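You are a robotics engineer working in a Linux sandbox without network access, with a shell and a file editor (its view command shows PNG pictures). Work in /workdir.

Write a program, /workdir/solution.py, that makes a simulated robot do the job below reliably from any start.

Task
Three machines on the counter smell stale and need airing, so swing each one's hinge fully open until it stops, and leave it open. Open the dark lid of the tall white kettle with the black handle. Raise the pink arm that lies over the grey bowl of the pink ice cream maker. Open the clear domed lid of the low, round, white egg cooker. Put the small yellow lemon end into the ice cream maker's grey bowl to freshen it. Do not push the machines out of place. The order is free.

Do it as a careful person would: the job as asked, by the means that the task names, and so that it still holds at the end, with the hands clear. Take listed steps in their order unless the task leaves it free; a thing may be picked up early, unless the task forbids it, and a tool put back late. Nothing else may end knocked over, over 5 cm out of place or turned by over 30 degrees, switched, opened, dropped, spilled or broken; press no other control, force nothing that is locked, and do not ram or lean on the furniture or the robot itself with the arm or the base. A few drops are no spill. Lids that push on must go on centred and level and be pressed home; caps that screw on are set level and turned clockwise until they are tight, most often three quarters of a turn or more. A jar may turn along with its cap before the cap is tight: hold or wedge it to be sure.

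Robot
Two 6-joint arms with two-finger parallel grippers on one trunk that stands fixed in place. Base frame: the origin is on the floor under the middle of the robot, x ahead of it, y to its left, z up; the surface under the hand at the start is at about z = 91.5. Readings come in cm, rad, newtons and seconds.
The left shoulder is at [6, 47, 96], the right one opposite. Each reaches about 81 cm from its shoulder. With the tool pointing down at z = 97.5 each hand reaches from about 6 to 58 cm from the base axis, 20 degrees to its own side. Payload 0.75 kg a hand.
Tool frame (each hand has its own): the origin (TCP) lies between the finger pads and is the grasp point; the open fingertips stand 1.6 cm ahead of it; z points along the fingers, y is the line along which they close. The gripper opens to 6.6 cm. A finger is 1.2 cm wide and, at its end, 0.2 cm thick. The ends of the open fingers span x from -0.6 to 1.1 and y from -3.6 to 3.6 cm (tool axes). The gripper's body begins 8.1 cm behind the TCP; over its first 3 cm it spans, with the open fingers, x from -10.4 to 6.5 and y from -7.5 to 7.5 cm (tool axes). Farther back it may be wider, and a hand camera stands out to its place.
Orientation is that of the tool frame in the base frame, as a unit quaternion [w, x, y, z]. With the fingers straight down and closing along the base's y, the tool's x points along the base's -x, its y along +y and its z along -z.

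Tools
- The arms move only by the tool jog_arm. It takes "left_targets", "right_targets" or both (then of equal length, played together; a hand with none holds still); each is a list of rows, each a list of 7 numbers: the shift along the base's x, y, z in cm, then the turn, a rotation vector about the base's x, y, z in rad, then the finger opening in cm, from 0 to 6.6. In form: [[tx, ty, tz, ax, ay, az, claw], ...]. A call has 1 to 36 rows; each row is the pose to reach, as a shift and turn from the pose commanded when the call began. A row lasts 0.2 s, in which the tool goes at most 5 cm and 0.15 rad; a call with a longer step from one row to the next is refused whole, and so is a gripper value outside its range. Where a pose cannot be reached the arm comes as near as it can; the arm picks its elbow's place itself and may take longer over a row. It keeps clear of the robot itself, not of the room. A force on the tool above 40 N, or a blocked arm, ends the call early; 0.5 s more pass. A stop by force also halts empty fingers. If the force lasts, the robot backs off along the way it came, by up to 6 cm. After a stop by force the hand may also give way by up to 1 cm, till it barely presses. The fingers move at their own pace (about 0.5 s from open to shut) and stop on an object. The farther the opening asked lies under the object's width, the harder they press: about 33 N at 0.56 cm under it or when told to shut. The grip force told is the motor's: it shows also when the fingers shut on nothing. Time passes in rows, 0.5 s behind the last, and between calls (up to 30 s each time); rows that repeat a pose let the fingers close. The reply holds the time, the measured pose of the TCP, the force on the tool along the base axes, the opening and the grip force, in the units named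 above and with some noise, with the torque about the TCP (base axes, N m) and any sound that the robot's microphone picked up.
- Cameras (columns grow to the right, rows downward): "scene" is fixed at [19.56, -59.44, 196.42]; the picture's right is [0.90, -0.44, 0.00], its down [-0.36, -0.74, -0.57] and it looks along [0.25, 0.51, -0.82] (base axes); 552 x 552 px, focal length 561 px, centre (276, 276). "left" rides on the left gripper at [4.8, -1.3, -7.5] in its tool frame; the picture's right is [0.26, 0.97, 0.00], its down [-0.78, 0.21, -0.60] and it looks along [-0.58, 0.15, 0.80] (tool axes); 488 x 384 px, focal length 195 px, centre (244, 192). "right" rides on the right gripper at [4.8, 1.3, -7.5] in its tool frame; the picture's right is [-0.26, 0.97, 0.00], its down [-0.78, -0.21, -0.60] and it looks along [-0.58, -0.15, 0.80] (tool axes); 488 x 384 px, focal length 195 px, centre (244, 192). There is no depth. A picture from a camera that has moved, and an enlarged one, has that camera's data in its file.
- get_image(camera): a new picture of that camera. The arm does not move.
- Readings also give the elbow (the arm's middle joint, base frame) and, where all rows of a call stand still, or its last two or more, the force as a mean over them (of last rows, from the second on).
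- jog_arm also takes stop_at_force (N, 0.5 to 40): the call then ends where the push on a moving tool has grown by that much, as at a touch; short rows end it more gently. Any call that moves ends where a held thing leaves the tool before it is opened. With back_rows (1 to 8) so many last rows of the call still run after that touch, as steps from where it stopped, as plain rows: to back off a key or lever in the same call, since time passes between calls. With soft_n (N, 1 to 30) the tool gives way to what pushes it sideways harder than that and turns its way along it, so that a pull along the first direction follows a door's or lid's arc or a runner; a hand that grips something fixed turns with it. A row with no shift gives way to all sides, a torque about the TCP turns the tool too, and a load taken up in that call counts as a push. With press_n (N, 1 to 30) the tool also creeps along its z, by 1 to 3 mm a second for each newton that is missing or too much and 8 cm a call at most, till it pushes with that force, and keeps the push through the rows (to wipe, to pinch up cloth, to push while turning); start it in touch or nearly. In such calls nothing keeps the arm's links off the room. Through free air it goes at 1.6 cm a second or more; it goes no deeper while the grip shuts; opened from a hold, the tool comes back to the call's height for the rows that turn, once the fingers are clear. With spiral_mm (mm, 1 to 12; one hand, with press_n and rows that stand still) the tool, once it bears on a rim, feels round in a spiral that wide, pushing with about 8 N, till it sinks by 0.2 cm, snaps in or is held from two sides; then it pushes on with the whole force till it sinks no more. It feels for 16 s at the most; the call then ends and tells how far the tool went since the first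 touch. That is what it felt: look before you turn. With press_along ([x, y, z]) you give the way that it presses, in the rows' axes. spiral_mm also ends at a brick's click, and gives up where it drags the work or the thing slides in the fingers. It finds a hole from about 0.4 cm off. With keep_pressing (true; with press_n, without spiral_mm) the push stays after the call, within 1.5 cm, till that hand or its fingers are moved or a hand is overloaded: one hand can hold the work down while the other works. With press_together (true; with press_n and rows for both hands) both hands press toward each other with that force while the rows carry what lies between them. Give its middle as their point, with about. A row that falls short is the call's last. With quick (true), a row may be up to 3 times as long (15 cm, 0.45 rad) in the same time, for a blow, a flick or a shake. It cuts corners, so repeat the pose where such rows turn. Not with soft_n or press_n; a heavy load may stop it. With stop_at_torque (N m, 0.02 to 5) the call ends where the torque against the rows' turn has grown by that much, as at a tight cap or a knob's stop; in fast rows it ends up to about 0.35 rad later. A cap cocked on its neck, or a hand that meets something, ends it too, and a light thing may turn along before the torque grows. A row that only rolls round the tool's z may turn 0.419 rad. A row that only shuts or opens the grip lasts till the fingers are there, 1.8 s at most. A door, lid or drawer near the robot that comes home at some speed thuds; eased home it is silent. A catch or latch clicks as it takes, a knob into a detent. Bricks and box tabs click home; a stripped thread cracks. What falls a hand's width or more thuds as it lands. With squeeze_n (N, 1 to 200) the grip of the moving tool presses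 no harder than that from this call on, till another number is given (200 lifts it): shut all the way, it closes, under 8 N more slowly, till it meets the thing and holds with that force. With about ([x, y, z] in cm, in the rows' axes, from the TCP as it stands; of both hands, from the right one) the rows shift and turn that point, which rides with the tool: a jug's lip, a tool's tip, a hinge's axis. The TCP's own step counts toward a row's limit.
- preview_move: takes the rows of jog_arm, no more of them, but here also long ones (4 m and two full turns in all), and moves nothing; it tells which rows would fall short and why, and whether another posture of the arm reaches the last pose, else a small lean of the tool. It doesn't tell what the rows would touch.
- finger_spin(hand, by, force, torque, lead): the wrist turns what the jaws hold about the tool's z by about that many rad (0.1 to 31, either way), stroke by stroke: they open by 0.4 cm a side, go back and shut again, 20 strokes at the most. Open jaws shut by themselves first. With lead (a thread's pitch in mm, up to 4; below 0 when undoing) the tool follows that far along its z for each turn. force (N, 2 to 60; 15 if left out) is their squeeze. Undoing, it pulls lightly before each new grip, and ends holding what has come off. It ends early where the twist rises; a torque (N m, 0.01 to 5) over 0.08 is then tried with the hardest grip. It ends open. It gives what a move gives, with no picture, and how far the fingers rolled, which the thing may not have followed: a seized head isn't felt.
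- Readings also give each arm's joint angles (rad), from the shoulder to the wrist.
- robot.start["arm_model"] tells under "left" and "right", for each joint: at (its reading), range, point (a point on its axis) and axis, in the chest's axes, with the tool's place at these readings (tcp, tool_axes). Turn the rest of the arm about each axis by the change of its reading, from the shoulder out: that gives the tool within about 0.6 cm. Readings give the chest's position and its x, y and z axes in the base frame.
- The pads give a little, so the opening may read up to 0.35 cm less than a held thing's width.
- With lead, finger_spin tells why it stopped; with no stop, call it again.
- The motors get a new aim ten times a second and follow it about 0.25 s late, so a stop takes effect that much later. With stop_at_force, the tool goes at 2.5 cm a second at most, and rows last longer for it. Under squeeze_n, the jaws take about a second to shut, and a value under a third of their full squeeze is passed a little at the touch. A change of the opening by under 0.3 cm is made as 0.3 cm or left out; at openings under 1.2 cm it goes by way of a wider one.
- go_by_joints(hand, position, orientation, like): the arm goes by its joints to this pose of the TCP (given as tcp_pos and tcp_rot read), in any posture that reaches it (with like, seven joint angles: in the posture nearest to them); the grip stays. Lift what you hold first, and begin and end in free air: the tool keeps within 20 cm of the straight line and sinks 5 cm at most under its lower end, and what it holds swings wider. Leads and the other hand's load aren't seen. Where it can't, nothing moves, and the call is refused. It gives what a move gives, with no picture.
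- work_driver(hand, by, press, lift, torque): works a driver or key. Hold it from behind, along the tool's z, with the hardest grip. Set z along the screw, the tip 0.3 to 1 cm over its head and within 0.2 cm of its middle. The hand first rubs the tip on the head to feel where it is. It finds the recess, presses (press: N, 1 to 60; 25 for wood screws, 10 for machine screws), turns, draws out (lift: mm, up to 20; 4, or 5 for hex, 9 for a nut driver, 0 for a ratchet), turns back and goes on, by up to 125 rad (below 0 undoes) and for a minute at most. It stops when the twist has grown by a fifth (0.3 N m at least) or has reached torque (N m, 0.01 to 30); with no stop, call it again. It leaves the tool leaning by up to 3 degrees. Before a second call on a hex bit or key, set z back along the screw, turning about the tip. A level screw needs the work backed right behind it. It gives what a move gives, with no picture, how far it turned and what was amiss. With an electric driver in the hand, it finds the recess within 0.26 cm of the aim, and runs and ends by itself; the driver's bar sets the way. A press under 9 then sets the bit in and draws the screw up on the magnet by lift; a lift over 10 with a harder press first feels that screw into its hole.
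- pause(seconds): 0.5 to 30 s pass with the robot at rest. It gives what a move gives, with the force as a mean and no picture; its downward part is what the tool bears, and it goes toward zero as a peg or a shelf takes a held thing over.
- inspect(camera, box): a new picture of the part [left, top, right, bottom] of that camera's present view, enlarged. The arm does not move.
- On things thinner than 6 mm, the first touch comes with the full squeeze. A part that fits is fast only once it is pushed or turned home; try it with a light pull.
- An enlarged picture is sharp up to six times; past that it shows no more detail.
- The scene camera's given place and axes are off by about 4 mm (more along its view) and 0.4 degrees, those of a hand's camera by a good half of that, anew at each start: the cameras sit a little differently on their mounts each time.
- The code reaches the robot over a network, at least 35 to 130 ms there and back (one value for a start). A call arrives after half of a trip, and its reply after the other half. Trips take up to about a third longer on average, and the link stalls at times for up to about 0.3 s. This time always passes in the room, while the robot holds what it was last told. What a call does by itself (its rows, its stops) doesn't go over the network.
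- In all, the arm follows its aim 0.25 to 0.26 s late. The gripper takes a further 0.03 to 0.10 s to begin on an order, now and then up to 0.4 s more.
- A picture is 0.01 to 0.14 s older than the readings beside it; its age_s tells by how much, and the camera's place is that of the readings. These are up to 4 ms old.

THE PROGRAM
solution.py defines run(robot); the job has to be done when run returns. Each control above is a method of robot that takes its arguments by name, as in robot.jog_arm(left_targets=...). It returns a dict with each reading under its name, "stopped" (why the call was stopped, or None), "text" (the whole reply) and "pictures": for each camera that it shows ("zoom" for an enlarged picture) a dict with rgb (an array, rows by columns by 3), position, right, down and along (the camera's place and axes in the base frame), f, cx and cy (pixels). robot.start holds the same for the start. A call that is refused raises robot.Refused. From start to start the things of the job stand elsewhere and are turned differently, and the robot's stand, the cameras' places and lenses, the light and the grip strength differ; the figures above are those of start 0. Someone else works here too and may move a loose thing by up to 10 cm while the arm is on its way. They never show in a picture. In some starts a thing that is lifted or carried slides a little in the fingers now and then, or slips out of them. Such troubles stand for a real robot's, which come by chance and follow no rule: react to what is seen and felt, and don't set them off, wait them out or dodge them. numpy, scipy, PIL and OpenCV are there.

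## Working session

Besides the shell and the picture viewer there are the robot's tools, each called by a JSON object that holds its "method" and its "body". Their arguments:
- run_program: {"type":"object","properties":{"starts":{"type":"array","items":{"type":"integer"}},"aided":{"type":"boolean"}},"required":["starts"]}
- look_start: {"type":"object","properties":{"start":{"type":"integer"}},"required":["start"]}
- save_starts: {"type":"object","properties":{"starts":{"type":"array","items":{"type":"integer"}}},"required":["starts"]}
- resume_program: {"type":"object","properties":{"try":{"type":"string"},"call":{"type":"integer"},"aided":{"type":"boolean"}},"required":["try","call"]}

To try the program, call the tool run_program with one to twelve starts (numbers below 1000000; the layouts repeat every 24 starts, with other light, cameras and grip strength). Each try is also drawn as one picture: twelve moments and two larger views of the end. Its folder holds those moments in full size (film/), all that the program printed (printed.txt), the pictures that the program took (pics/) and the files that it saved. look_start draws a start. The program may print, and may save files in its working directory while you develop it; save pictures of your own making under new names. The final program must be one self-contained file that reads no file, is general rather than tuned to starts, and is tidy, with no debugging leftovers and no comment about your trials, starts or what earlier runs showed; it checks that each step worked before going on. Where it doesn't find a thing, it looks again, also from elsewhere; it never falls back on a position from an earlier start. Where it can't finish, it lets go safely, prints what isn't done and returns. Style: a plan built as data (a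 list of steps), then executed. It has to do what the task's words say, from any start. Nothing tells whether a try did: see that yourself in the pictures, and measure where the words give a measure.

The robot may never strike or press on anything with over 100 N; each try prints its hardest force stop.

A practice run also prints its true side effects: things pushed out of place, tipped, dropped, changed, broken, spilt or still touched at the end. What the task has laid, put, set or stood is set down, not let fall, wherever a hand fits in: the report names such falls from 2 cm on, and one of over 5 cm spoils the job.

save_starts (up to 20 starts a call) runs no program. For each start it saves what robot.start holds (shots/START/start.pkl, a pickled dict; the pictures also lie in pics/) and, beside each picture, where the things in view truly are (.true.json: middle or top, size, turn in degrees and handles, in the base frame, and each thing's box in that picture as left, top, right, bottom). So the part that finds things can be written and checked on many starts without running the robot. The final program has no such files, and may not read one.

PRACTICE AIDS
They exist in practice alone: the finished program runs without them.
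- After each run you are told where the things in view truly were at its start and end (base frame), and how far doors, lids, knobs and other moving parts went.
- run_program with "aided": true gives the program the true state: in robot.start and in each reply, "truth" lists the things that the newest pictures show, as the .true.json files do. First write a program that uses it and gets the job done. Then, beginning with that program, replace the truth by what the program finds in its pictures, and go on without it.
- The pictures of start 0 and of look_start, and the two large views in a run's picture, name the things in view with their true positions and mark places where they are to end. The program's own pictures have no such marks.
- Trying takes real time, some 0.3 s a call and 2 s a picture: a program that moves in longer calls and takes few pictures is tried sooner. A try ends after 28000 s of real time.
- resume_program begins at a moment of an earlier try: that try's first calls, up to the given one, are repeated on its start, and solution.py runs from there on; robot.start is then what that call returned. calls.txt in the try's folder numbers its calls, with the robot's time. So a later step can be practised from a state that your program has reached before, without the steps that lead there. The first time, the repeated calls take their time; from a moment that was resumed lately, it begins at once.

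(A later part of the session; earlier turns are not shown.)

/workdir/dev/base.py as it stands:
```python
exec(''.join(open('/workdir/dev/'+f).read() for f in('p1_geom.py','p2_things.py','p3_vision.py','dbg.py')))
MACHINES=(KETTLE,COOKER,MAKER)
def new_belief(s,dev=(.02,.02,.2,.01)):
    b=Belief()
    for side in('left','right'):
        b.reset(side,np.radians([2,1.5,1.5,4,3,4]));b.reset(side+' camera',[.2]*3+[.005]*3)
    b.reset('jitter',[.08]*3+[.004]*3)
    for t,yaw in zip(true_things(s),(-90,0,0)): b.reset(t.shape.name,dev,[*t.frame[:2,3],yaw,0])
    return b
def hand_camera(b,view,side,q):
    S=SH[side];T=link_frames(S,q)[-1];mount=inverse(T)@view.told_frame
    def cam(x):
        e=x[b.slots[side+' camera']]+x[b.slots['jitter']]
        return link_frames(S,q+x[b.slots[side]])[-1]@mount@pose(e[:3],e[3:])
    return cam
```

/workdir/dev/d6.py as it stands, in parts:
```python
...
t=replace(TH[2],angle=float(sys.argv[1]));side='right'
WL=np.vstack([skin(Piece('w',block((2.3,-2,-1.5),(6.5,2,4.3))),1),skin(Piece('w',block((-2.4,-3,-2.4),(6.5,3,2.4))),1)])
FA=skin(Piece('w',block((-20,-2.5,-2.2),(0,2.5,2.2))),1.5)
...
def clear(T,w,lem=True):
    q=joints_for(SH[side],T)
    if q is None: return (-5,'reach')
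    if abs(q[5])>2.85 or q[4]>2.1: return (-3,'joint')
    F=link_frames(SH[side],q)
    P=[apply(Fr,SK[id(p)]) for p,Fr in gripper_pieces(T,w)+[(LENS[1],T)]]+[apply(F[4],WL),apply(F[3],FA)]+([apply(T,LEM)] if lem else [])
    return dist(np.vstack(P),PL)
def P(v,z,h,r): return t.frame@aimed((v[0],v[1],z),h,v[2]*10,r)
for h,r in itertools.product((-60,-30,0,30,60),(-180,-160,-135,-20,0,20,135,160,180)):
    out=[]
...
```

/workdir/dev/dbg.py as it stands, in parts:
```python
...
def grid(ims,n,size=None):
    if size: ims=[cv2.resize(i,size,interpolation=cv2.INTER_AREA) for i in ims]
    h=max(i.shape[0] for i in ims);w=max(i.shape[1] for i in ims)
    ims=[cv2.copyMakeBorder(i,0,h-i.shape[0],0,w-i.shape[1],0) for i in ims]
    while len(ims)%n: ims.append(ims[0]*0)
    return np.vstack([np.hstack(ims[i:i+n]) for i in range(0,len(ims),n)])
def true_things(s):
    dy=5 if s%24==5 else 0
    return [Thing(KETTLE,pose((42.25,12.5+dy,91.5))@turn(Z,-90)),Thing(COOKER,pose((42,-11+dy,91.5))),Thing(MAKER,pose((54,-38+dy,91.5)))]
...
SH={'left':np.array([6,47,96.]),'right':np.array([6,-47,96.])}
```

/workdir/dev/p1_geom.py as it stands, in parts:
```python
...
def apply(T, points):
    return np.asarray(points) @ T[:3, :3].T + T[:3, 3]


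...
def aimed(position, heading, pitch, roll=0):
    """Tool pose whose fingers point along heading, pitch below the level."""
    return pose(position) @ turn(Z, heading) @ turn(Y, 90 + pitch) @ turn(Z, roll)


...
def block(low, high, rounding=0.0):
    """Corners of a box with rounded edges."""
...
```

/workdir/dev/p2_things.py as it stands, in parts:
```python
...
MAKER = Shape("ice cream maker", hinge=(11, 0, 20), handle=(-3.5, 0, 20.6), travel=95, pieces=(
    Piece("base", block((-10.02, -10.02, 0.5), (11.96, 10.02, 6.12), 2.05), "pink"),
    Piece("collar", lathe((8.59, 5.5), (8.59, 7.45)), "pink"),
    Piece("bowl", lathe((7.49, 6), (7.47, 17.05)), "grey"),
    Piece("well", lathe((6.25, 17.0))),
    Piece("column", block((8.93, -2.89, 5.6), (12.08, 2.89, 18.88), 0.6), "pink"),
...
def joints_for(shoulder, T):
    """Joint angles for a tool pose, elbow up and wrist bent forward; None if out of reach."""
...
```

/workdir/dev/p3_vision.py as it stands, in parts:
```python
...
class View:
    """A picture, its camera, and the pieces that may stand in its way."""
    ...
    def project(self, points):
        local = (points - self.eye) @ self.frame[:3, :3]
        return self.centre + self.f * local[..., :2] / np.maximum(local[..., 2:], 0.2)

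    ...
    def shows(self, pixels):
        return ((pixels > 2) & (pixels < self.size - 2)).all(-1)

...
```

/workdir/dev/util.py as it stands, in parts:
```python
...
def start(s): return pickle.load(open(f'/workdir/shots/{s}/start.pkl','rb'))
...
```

View /workdir/view/z.png

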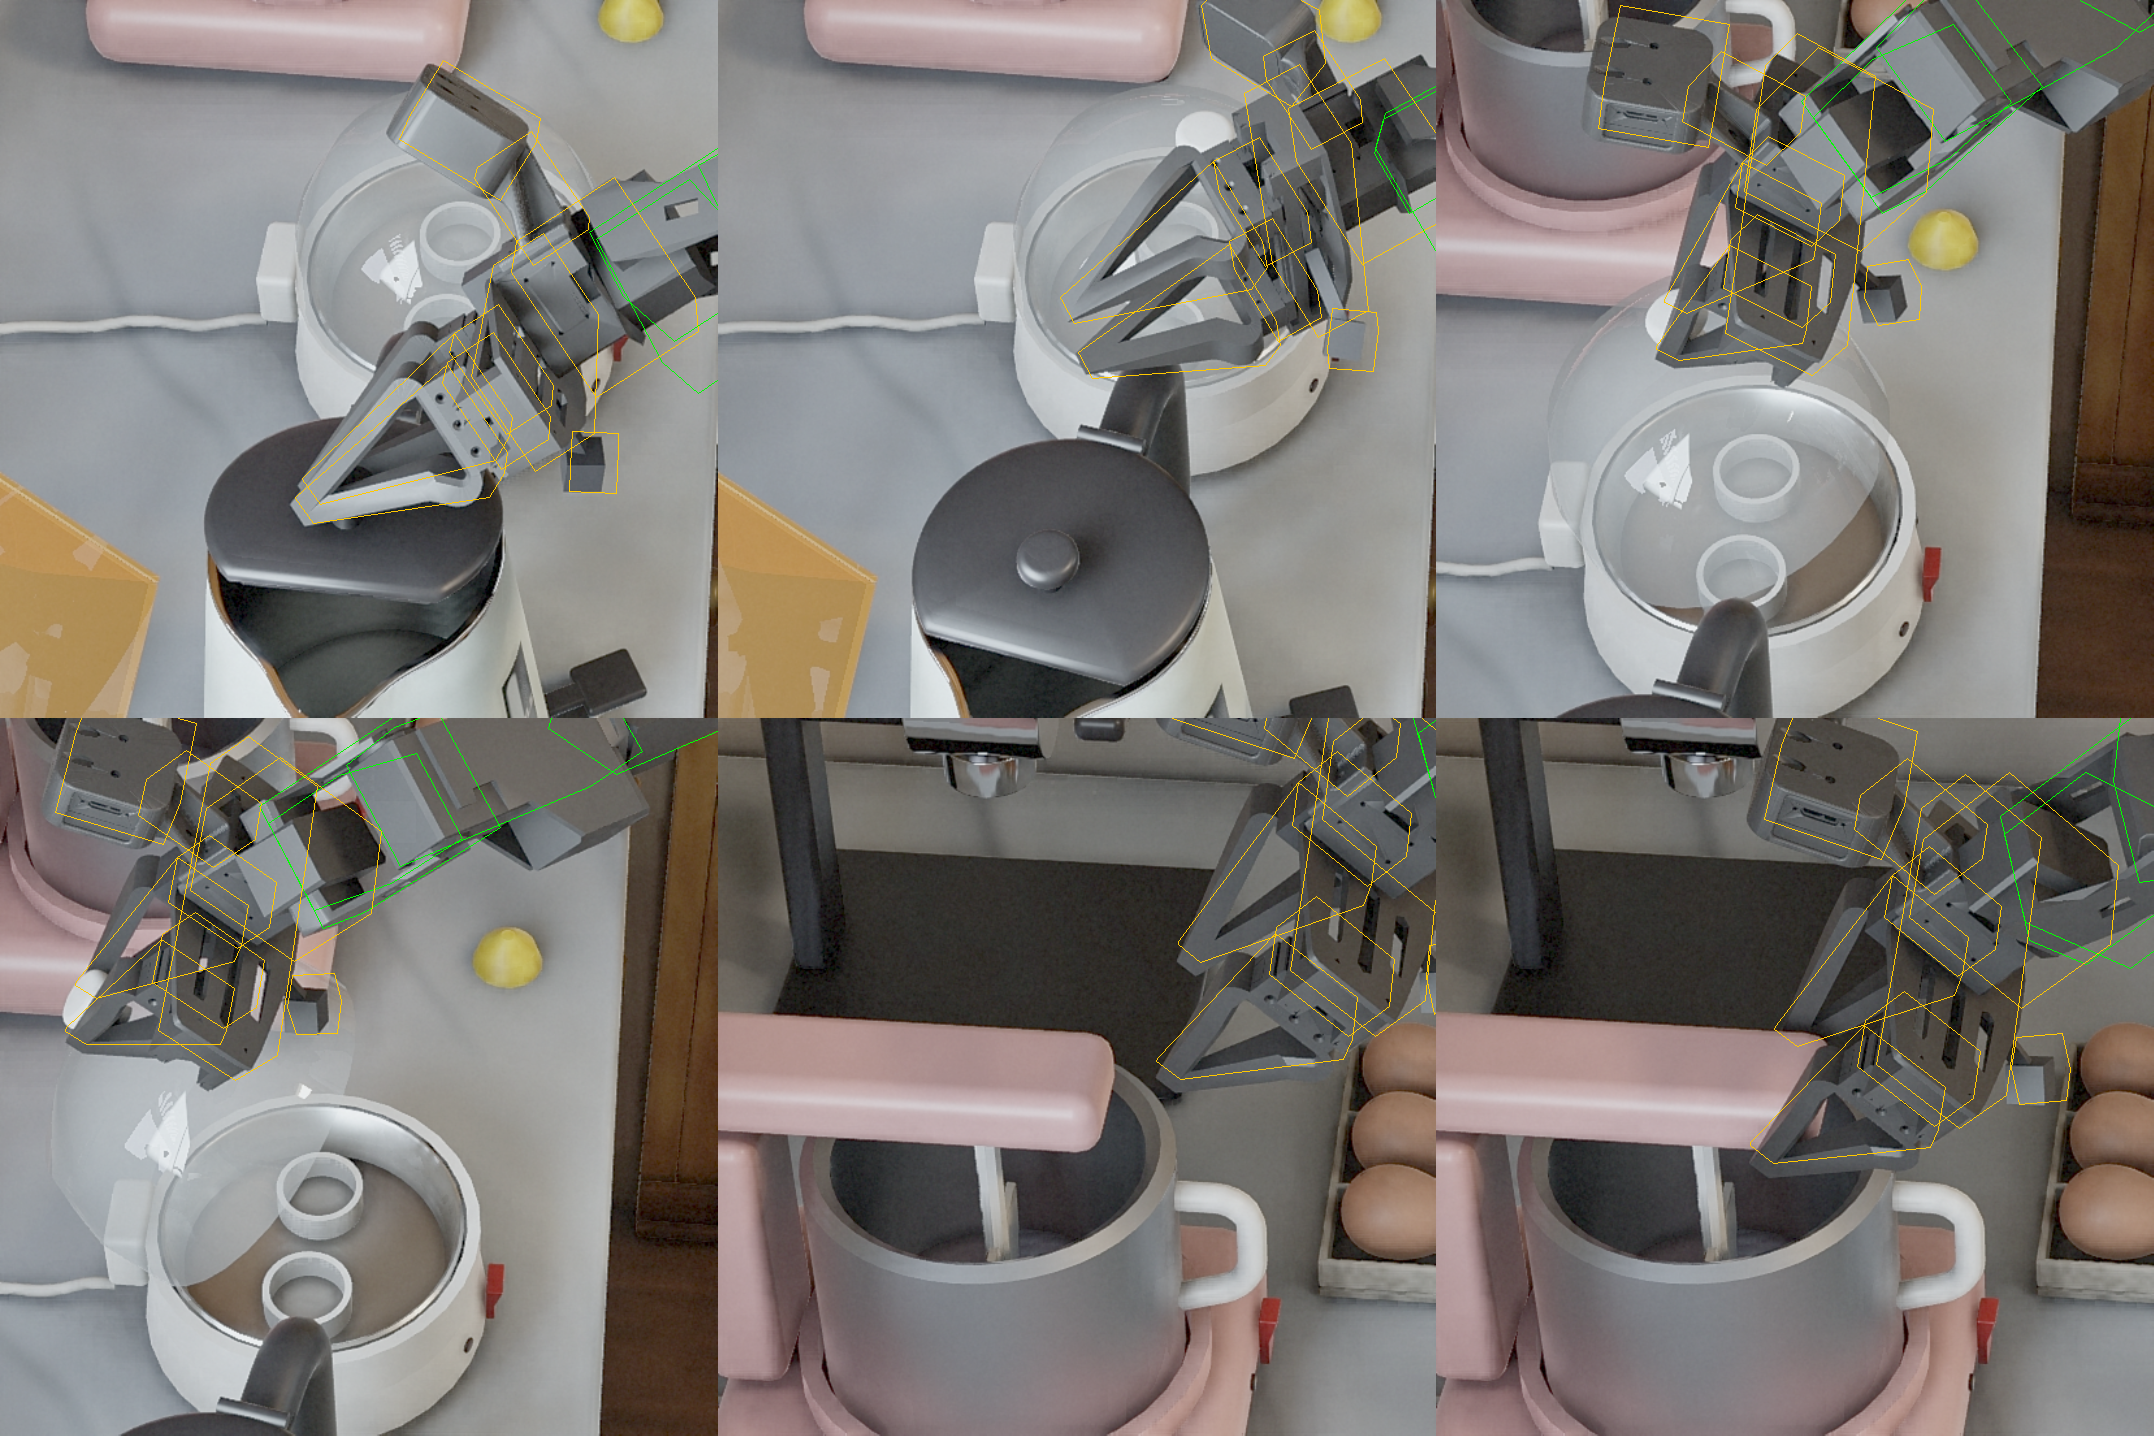

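```bash
cd /workdir/dev; python3 - <<'EOF'
s=open('d6.py').read()
s=s.replace("block((2.3,-2,-1.5),(6.5,2,4.3))","block((2.3,-2,-4),(6.5,2,2.2))").replace("block((-2.4,-3,-2.4),(6.5,3,2.4))","block((-2.2,-2.9,-2.2),(6.5,2.9,2.2))")
s=s.split("for h,r in itertools")[0]
s+='''
for h,r in ((20,180),(30,180),(35,180),(-30,180)):
  for W in ([(.3,0,10.3,78),(.2,0,12.5,73),(.5,0,15,62),(.3,0,17.5,57),(-.3,0,20.3,42),(-4,0,21.3,42),(-10,0,22,45)],[(.3,0,10.3,78),(.2,0,12.5,71),(.2,0,16,58),(-.5,0,20,43),(-5,0,21.5,43),(-12,0,22,50)]):
    W=np.array(W);out=[]
    for f in np.arange(0,len(W)-.99,.5):
        v=[np.interp(f,range(len(W)),W[:,k]) for k in range(4)]
        T=t.frame@aimed(v[:3],h,v[3],r);q=joints_for(SH[side],T)
        out.append((*clear(T,4.8),int(np.degrees(q[5]))))
    print(h,r,*out)
'''
open('d7.py','w').write(s)
EOF
OMP_NUM_THREADS=1 python3 d7.py 94; python3 -c "
import pickle
a=pickle.load(open('/workdir/shots/0/start.pkl','rb'));print(a.keys());print([j['range'] for j in a['arm_model']['right']['joints']] if 'joints' in a['arm_model']['right'] else a['arm_model']['right'])"
```

```text
20 180 (-3, 'joint', 169) (-3, 'joint', 169) (-3, 'joint', 168) (-3, 'joint', 167) (-3, 'joint', 166) (-3, 'joint', 166) (-3, 'joint', 165) (2.07, 'blade', 163) (0.95, 'blade', 159) (2.3, 'blade', 160) (2.03, 'bowl', 161) (-3, 'joint', 163) (-3, 'joint', 166)
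20 180 (-3, 'joint', 169) (-3, 'joint', 168) (-3, 'joint', 168) (-3, 'joint', 167) (-3, 'joint', 165) (-3, 'joint', 163) (1.22, 'blade', 160) (2.35, 'bowl', 161) (1.81, 'bowl', 162) (-3, 'joint', 165) (-3, 'joint', 169)
30 180 (0.67, 'bowl', 158) (0.69, 'bowl', 157) (0.87, 'bowl', 157) (0.86, 'bowl', 155) (1.27, 'bowl', 153) (1.81, 'bowl', 152) (2.23, 'bowl', 151) (2.04, 'blade', 147) (0.92, 'blade', 140) (2.19, 'blade', 141) (1.89, 'bowl', 142) (1.96, 'bowl', 144) (2.46, 'bowl', 147)
30 180 (0.67, 'bowl', 158) (0.64, 'bowl', 157) (0.75, 'bowl', 156) (1.14, 'bowl', 154) (1.63, 'bowl', 151) (2.22, 'bowl', 147) (1.17, 'blade', 141) (2.29, 'bowl', 142) (1.81, 'bowl', 143) (2.07, 'bowl', 147) (3.93, 'handle', 151)
35 180 (0.64, 'bowl', 152) (0.67, 'bowl', 151) (0.87, 'bowl', 151) (0.83, 'bowl', 149) (1.22, 'bowl', 146) (1.77, 'bowl', 145) (2.23, 'bowl', 144) (2.03, 'blade', 139) (0.91, 'blade', 133) (2.07, 'blade', 133) (1.82, 'bowl', 134) (1.96, 'bowl', 136) (2.43, 'bowl', 138)
35 180 (0.64, 'bowl', 152) (0.62, 'bowl', 151) (0.75, 'bowl', 150) (1.14, 'bowl', 147) (1.63, 'bowl', 144) (2.22, 'bowl', 139) (1.16, 'blade', 134) (2.29, 'bowl', 134) (1.81, 'bowl', 135) (2.07, 'bowl', 139) (3.9, 'handle', 143)
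-30 180 (0.56, 'blade', -135) (0.69, 'bowl', -134) (0.87, 'bowl', -133) (0.86, 'bowl', -130) (1.27, 'bowl', -127) (1.81, 'bowl', -126) (2.23, 'bowl', -126) (2.18, 'blade', -120) (1.58, 'blade', -114) (2.49, 'bowl', -113) (1.89, 'bowl', -112) (1.96, 'bowl', -112) (2.46, 'bowl', -112)
-30 180 (0.56, 'blade', -135) (0.64, 'bowl', -133) (0.75, 'bowl', -132) (1.14, 'bowl', -129) (1.63, 'bowl', -125) (2.22, 'bowl', -120) (1.85, 'blade', -115) (2.29, 'bowl', -114) (1.81, 'bowl', -113) (2.07, 'bowl', -114) (3.93, 'handle', -114)
dict_keys(['stopped', 'text', 'clock', 'left_tcp_pos', 'left_tcp_rot', 'left_contact_force', 'left_torque', 'left_width', 'left_finger_force', 'left_joint angles', 'left_elbow', 'right_tcp_pos', 'right_tcp_rot', 'right_contact_force', 'right_torque', 'right_width', 'right_finger_force', 'right_joint angles', 'right_elbow', 'chest position', 'chest axes', 'pictures', 'arm_model'])
{'at': [-0.00087, -0.33563, 0.0, 1.58441, -0.00087, 1.89997, 0.00192], 'range': [[-3.05433, 3.05433], [-1.81514, 1.22173], [0.0, 0.0], [0.03491, 3.10669], [-3.05433, 3.05433], [-1.8326, 2.19911], [-3.05433, 3.05433]], 'point': [[6.0, -47.0, -4.81], [6.0, -47.0, 0.0], [6.0, -47.0, 0.0], [1.74, -47.0, 30.29], [20.71, -47.01, 36.62], [30.2, -47.02, 39.78], [30.12, -47.03, 29.31]], 'axis': [[0.0, 0.0, 1.0], [0.0008, 1.0, 0.0], [0.0, 0.0, 0.0], [0.0008, 1.0, 0.0], [0.9486, -0.0007, 0.3166], [0.0011, 1.0, -0.0009], [-0.007, -0.0009, -1.0]], 'slides': [False, False, False, False, False, False, False], 'tcp': [30.06, -47.04, 19.81], 'tool_axes': [[-1.0, 0.0038, 0.0062], [0.0038, 1.0, -0.0009], [-0.0062, -0.0009, -1.0]]}
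```

```bash
cd /workdir/dev; cat > t10.py <<'EOF'
exec(open('base.py').read())
ims=[]
for s in range(40):
    a=pickle.load(open(f'../shots/{s}/start.pkl','rb'));p=a['pictures']['scene'];v=View(p)
    T=true_things(s)
    vis=[v.shows(v.project(apply(t.frame,[(0,0,0),(0,0,22),(11,0,36) if t.shape is MAKER else (8,0,28)]))).astype(int).tolist() for t in T]
    if s<24: print(s,np.round(p['position']),round(p['f']),vis,a['chest position'],np.round(a['right_tcp_pos']))
    if s<20: ims.append(p['rgb'][:,:,::-1])
cv2.imwrite('../view/z.png',grid(ims,5,(380,380)))
EOF
OMP_NUM_THREADS=1 python3 t10.py
```

```text
0 [ 20. -59. 196.] 561 [[1, 1, 1], [1, 1, 1], [1, 1, 1]] [0.0, -0.0, 96.0] [ 30. -47. 116.]
1 [ 15. -56. 198.] 538 [[1, 1, 1], [1, 1, 1], [1, 1, 1]] [-0.01, -0.01, 96.01] [ 30. -47. 116.]
2 [-17. -42. 188.] 485 [[1, 1, 1], [1, 1, 1], [1, 1, 1]] [0.01, -0.03, 96.0] [ 30. -47. 116.]
3 [-22. -37. 187.] 476 [[1, 1, 1], [1, 1, 1], [1, 1, 1]] [0.01, -0.02, 96.01] [ 30. -47. 116.]
4 [  7. -50. 199.] 514 [[1, 1, 1], [1, 1, 1], [1, 1, 1]] [0.01, 0.01, 96.01] [ 30. -47. 116.]
5 [ 29. 149. 202.] 758 [[1, 1, 1], [1, 1, 1], [1, 1, 1]] [-0.02, 0.02, 96.01] [ 30. -47. 116.]
6 [ 10. -47. 202.] 517 [[1, 1, 1], [1, 1, 1], [1, 1, 1]] [-0.01, 0.0, 95.98] [ 30. -47. 116.]
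7 [  6.  75. 174.] 534 [[1, 1, 1], [1, 1, 1], [1, 1, 1]] [0.01, -0.0, 96.01] [ 30. -47. 116.]
8 [ 17. -71. 184.] 559 [[1, 1, 1], [1, 1, 1], [1, 1, 1]] [0.0, -0.0, 96.0] [ 30. -47. 116.]
9 [ 25. -63. 195.] 587 [[1, 1, 1], [1, 1, 1], [1, 1, 1]] [-0.0, -0.01, 96.0] [ 30. -47. 116.]
10 [  1. -70. 177.] 526 [[1, 1, 1], [1, 1, 1], [1, 1, 1]] [-0.0, 0.0, 96.0] [ 30. -47. 116.]
11 [ 31. -60. 199.] 620 [[1, 1, 1], [1, 1, 1], [1, 1, 1]] [0.0, -0.01, 96.0] [ 30. -47. 116.]
12 [ 21. -56. 200.] 563 [[1, 1, 1], [1, 1, 1], [1, 1, 1]] [0.01, 0.01, 95.99] [ 30. -47. 116.]
13 [ 25. -56. 201.] 580 [[1, 1, 1], [1, 1, 1], [1, 1, 1]] [-0.01, -0.01, 95.99] [ 30. -47. 116.]
14 [-22. -40. 184.] 481 [[1, 1, 1], [1, 1, 1], [1, 1, 1]] [0.0, -0.01, 96.01] [ 30. -47. 116.]
15 [ 19. -55. 200.] 554 [[1, 1, 1], [1, 1, 1], [1, 1, 1]] [-0.01, 0.01, 96.0] [ 30. -47. 116.]
16 [ 36. -57. 201.] 596 [[1, 1, 1], [1, 1, 1], [1, 1, 1]] [-0.01, 0.01, 96.0] [ 30. -47. 116.]
17 [ 14. -77. 227.] 758 [[1, 1, 1], [1, 1, 1], [1, 1, 1]] [0.0, -0.0, 96.01] [ 30. -47. 116.]
18 [-21. -38. 187.] 479 [[1, 1, 1], [1, 1, 1], [1, 1, 1]] [0.01, 0.02, 95.99] [ 30. -47. 116.]
19 [-36. -58. 213.] 667 [[1, 1, 1], [1, 1, 1], [1, 1, 1]] [-0.0, -0.0, 96.0] [ 30. -47. 116.]
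20 [ 19. -58. 198.] 558 [[1, 1, 1], [1, 1, 1], [1, 1, 1]] [-0.01, -0.0, 96.01] [ 30. -47. 116.]
21 [ 30.  62. 196.] 758 [[0, 1, 1], [1, 1, 1], [1, 1, 1]] [-0.01, 0.01, 96.01] [ 30. -47. 116.]
22 [ 33. -59. 200.] 612 [[1, 1, 1], [1, 1, 1], [1, 1, 1]] [-0.0, 0.01, 96.01] [ 30. -47. 116.]
23 [-10. -51. 188.] 496 [[1, 1, 1], [1, 1, 1], [1, 1, 1]] [-0.02, 0.01, 95.99] [ 30. -47. 116.]
```

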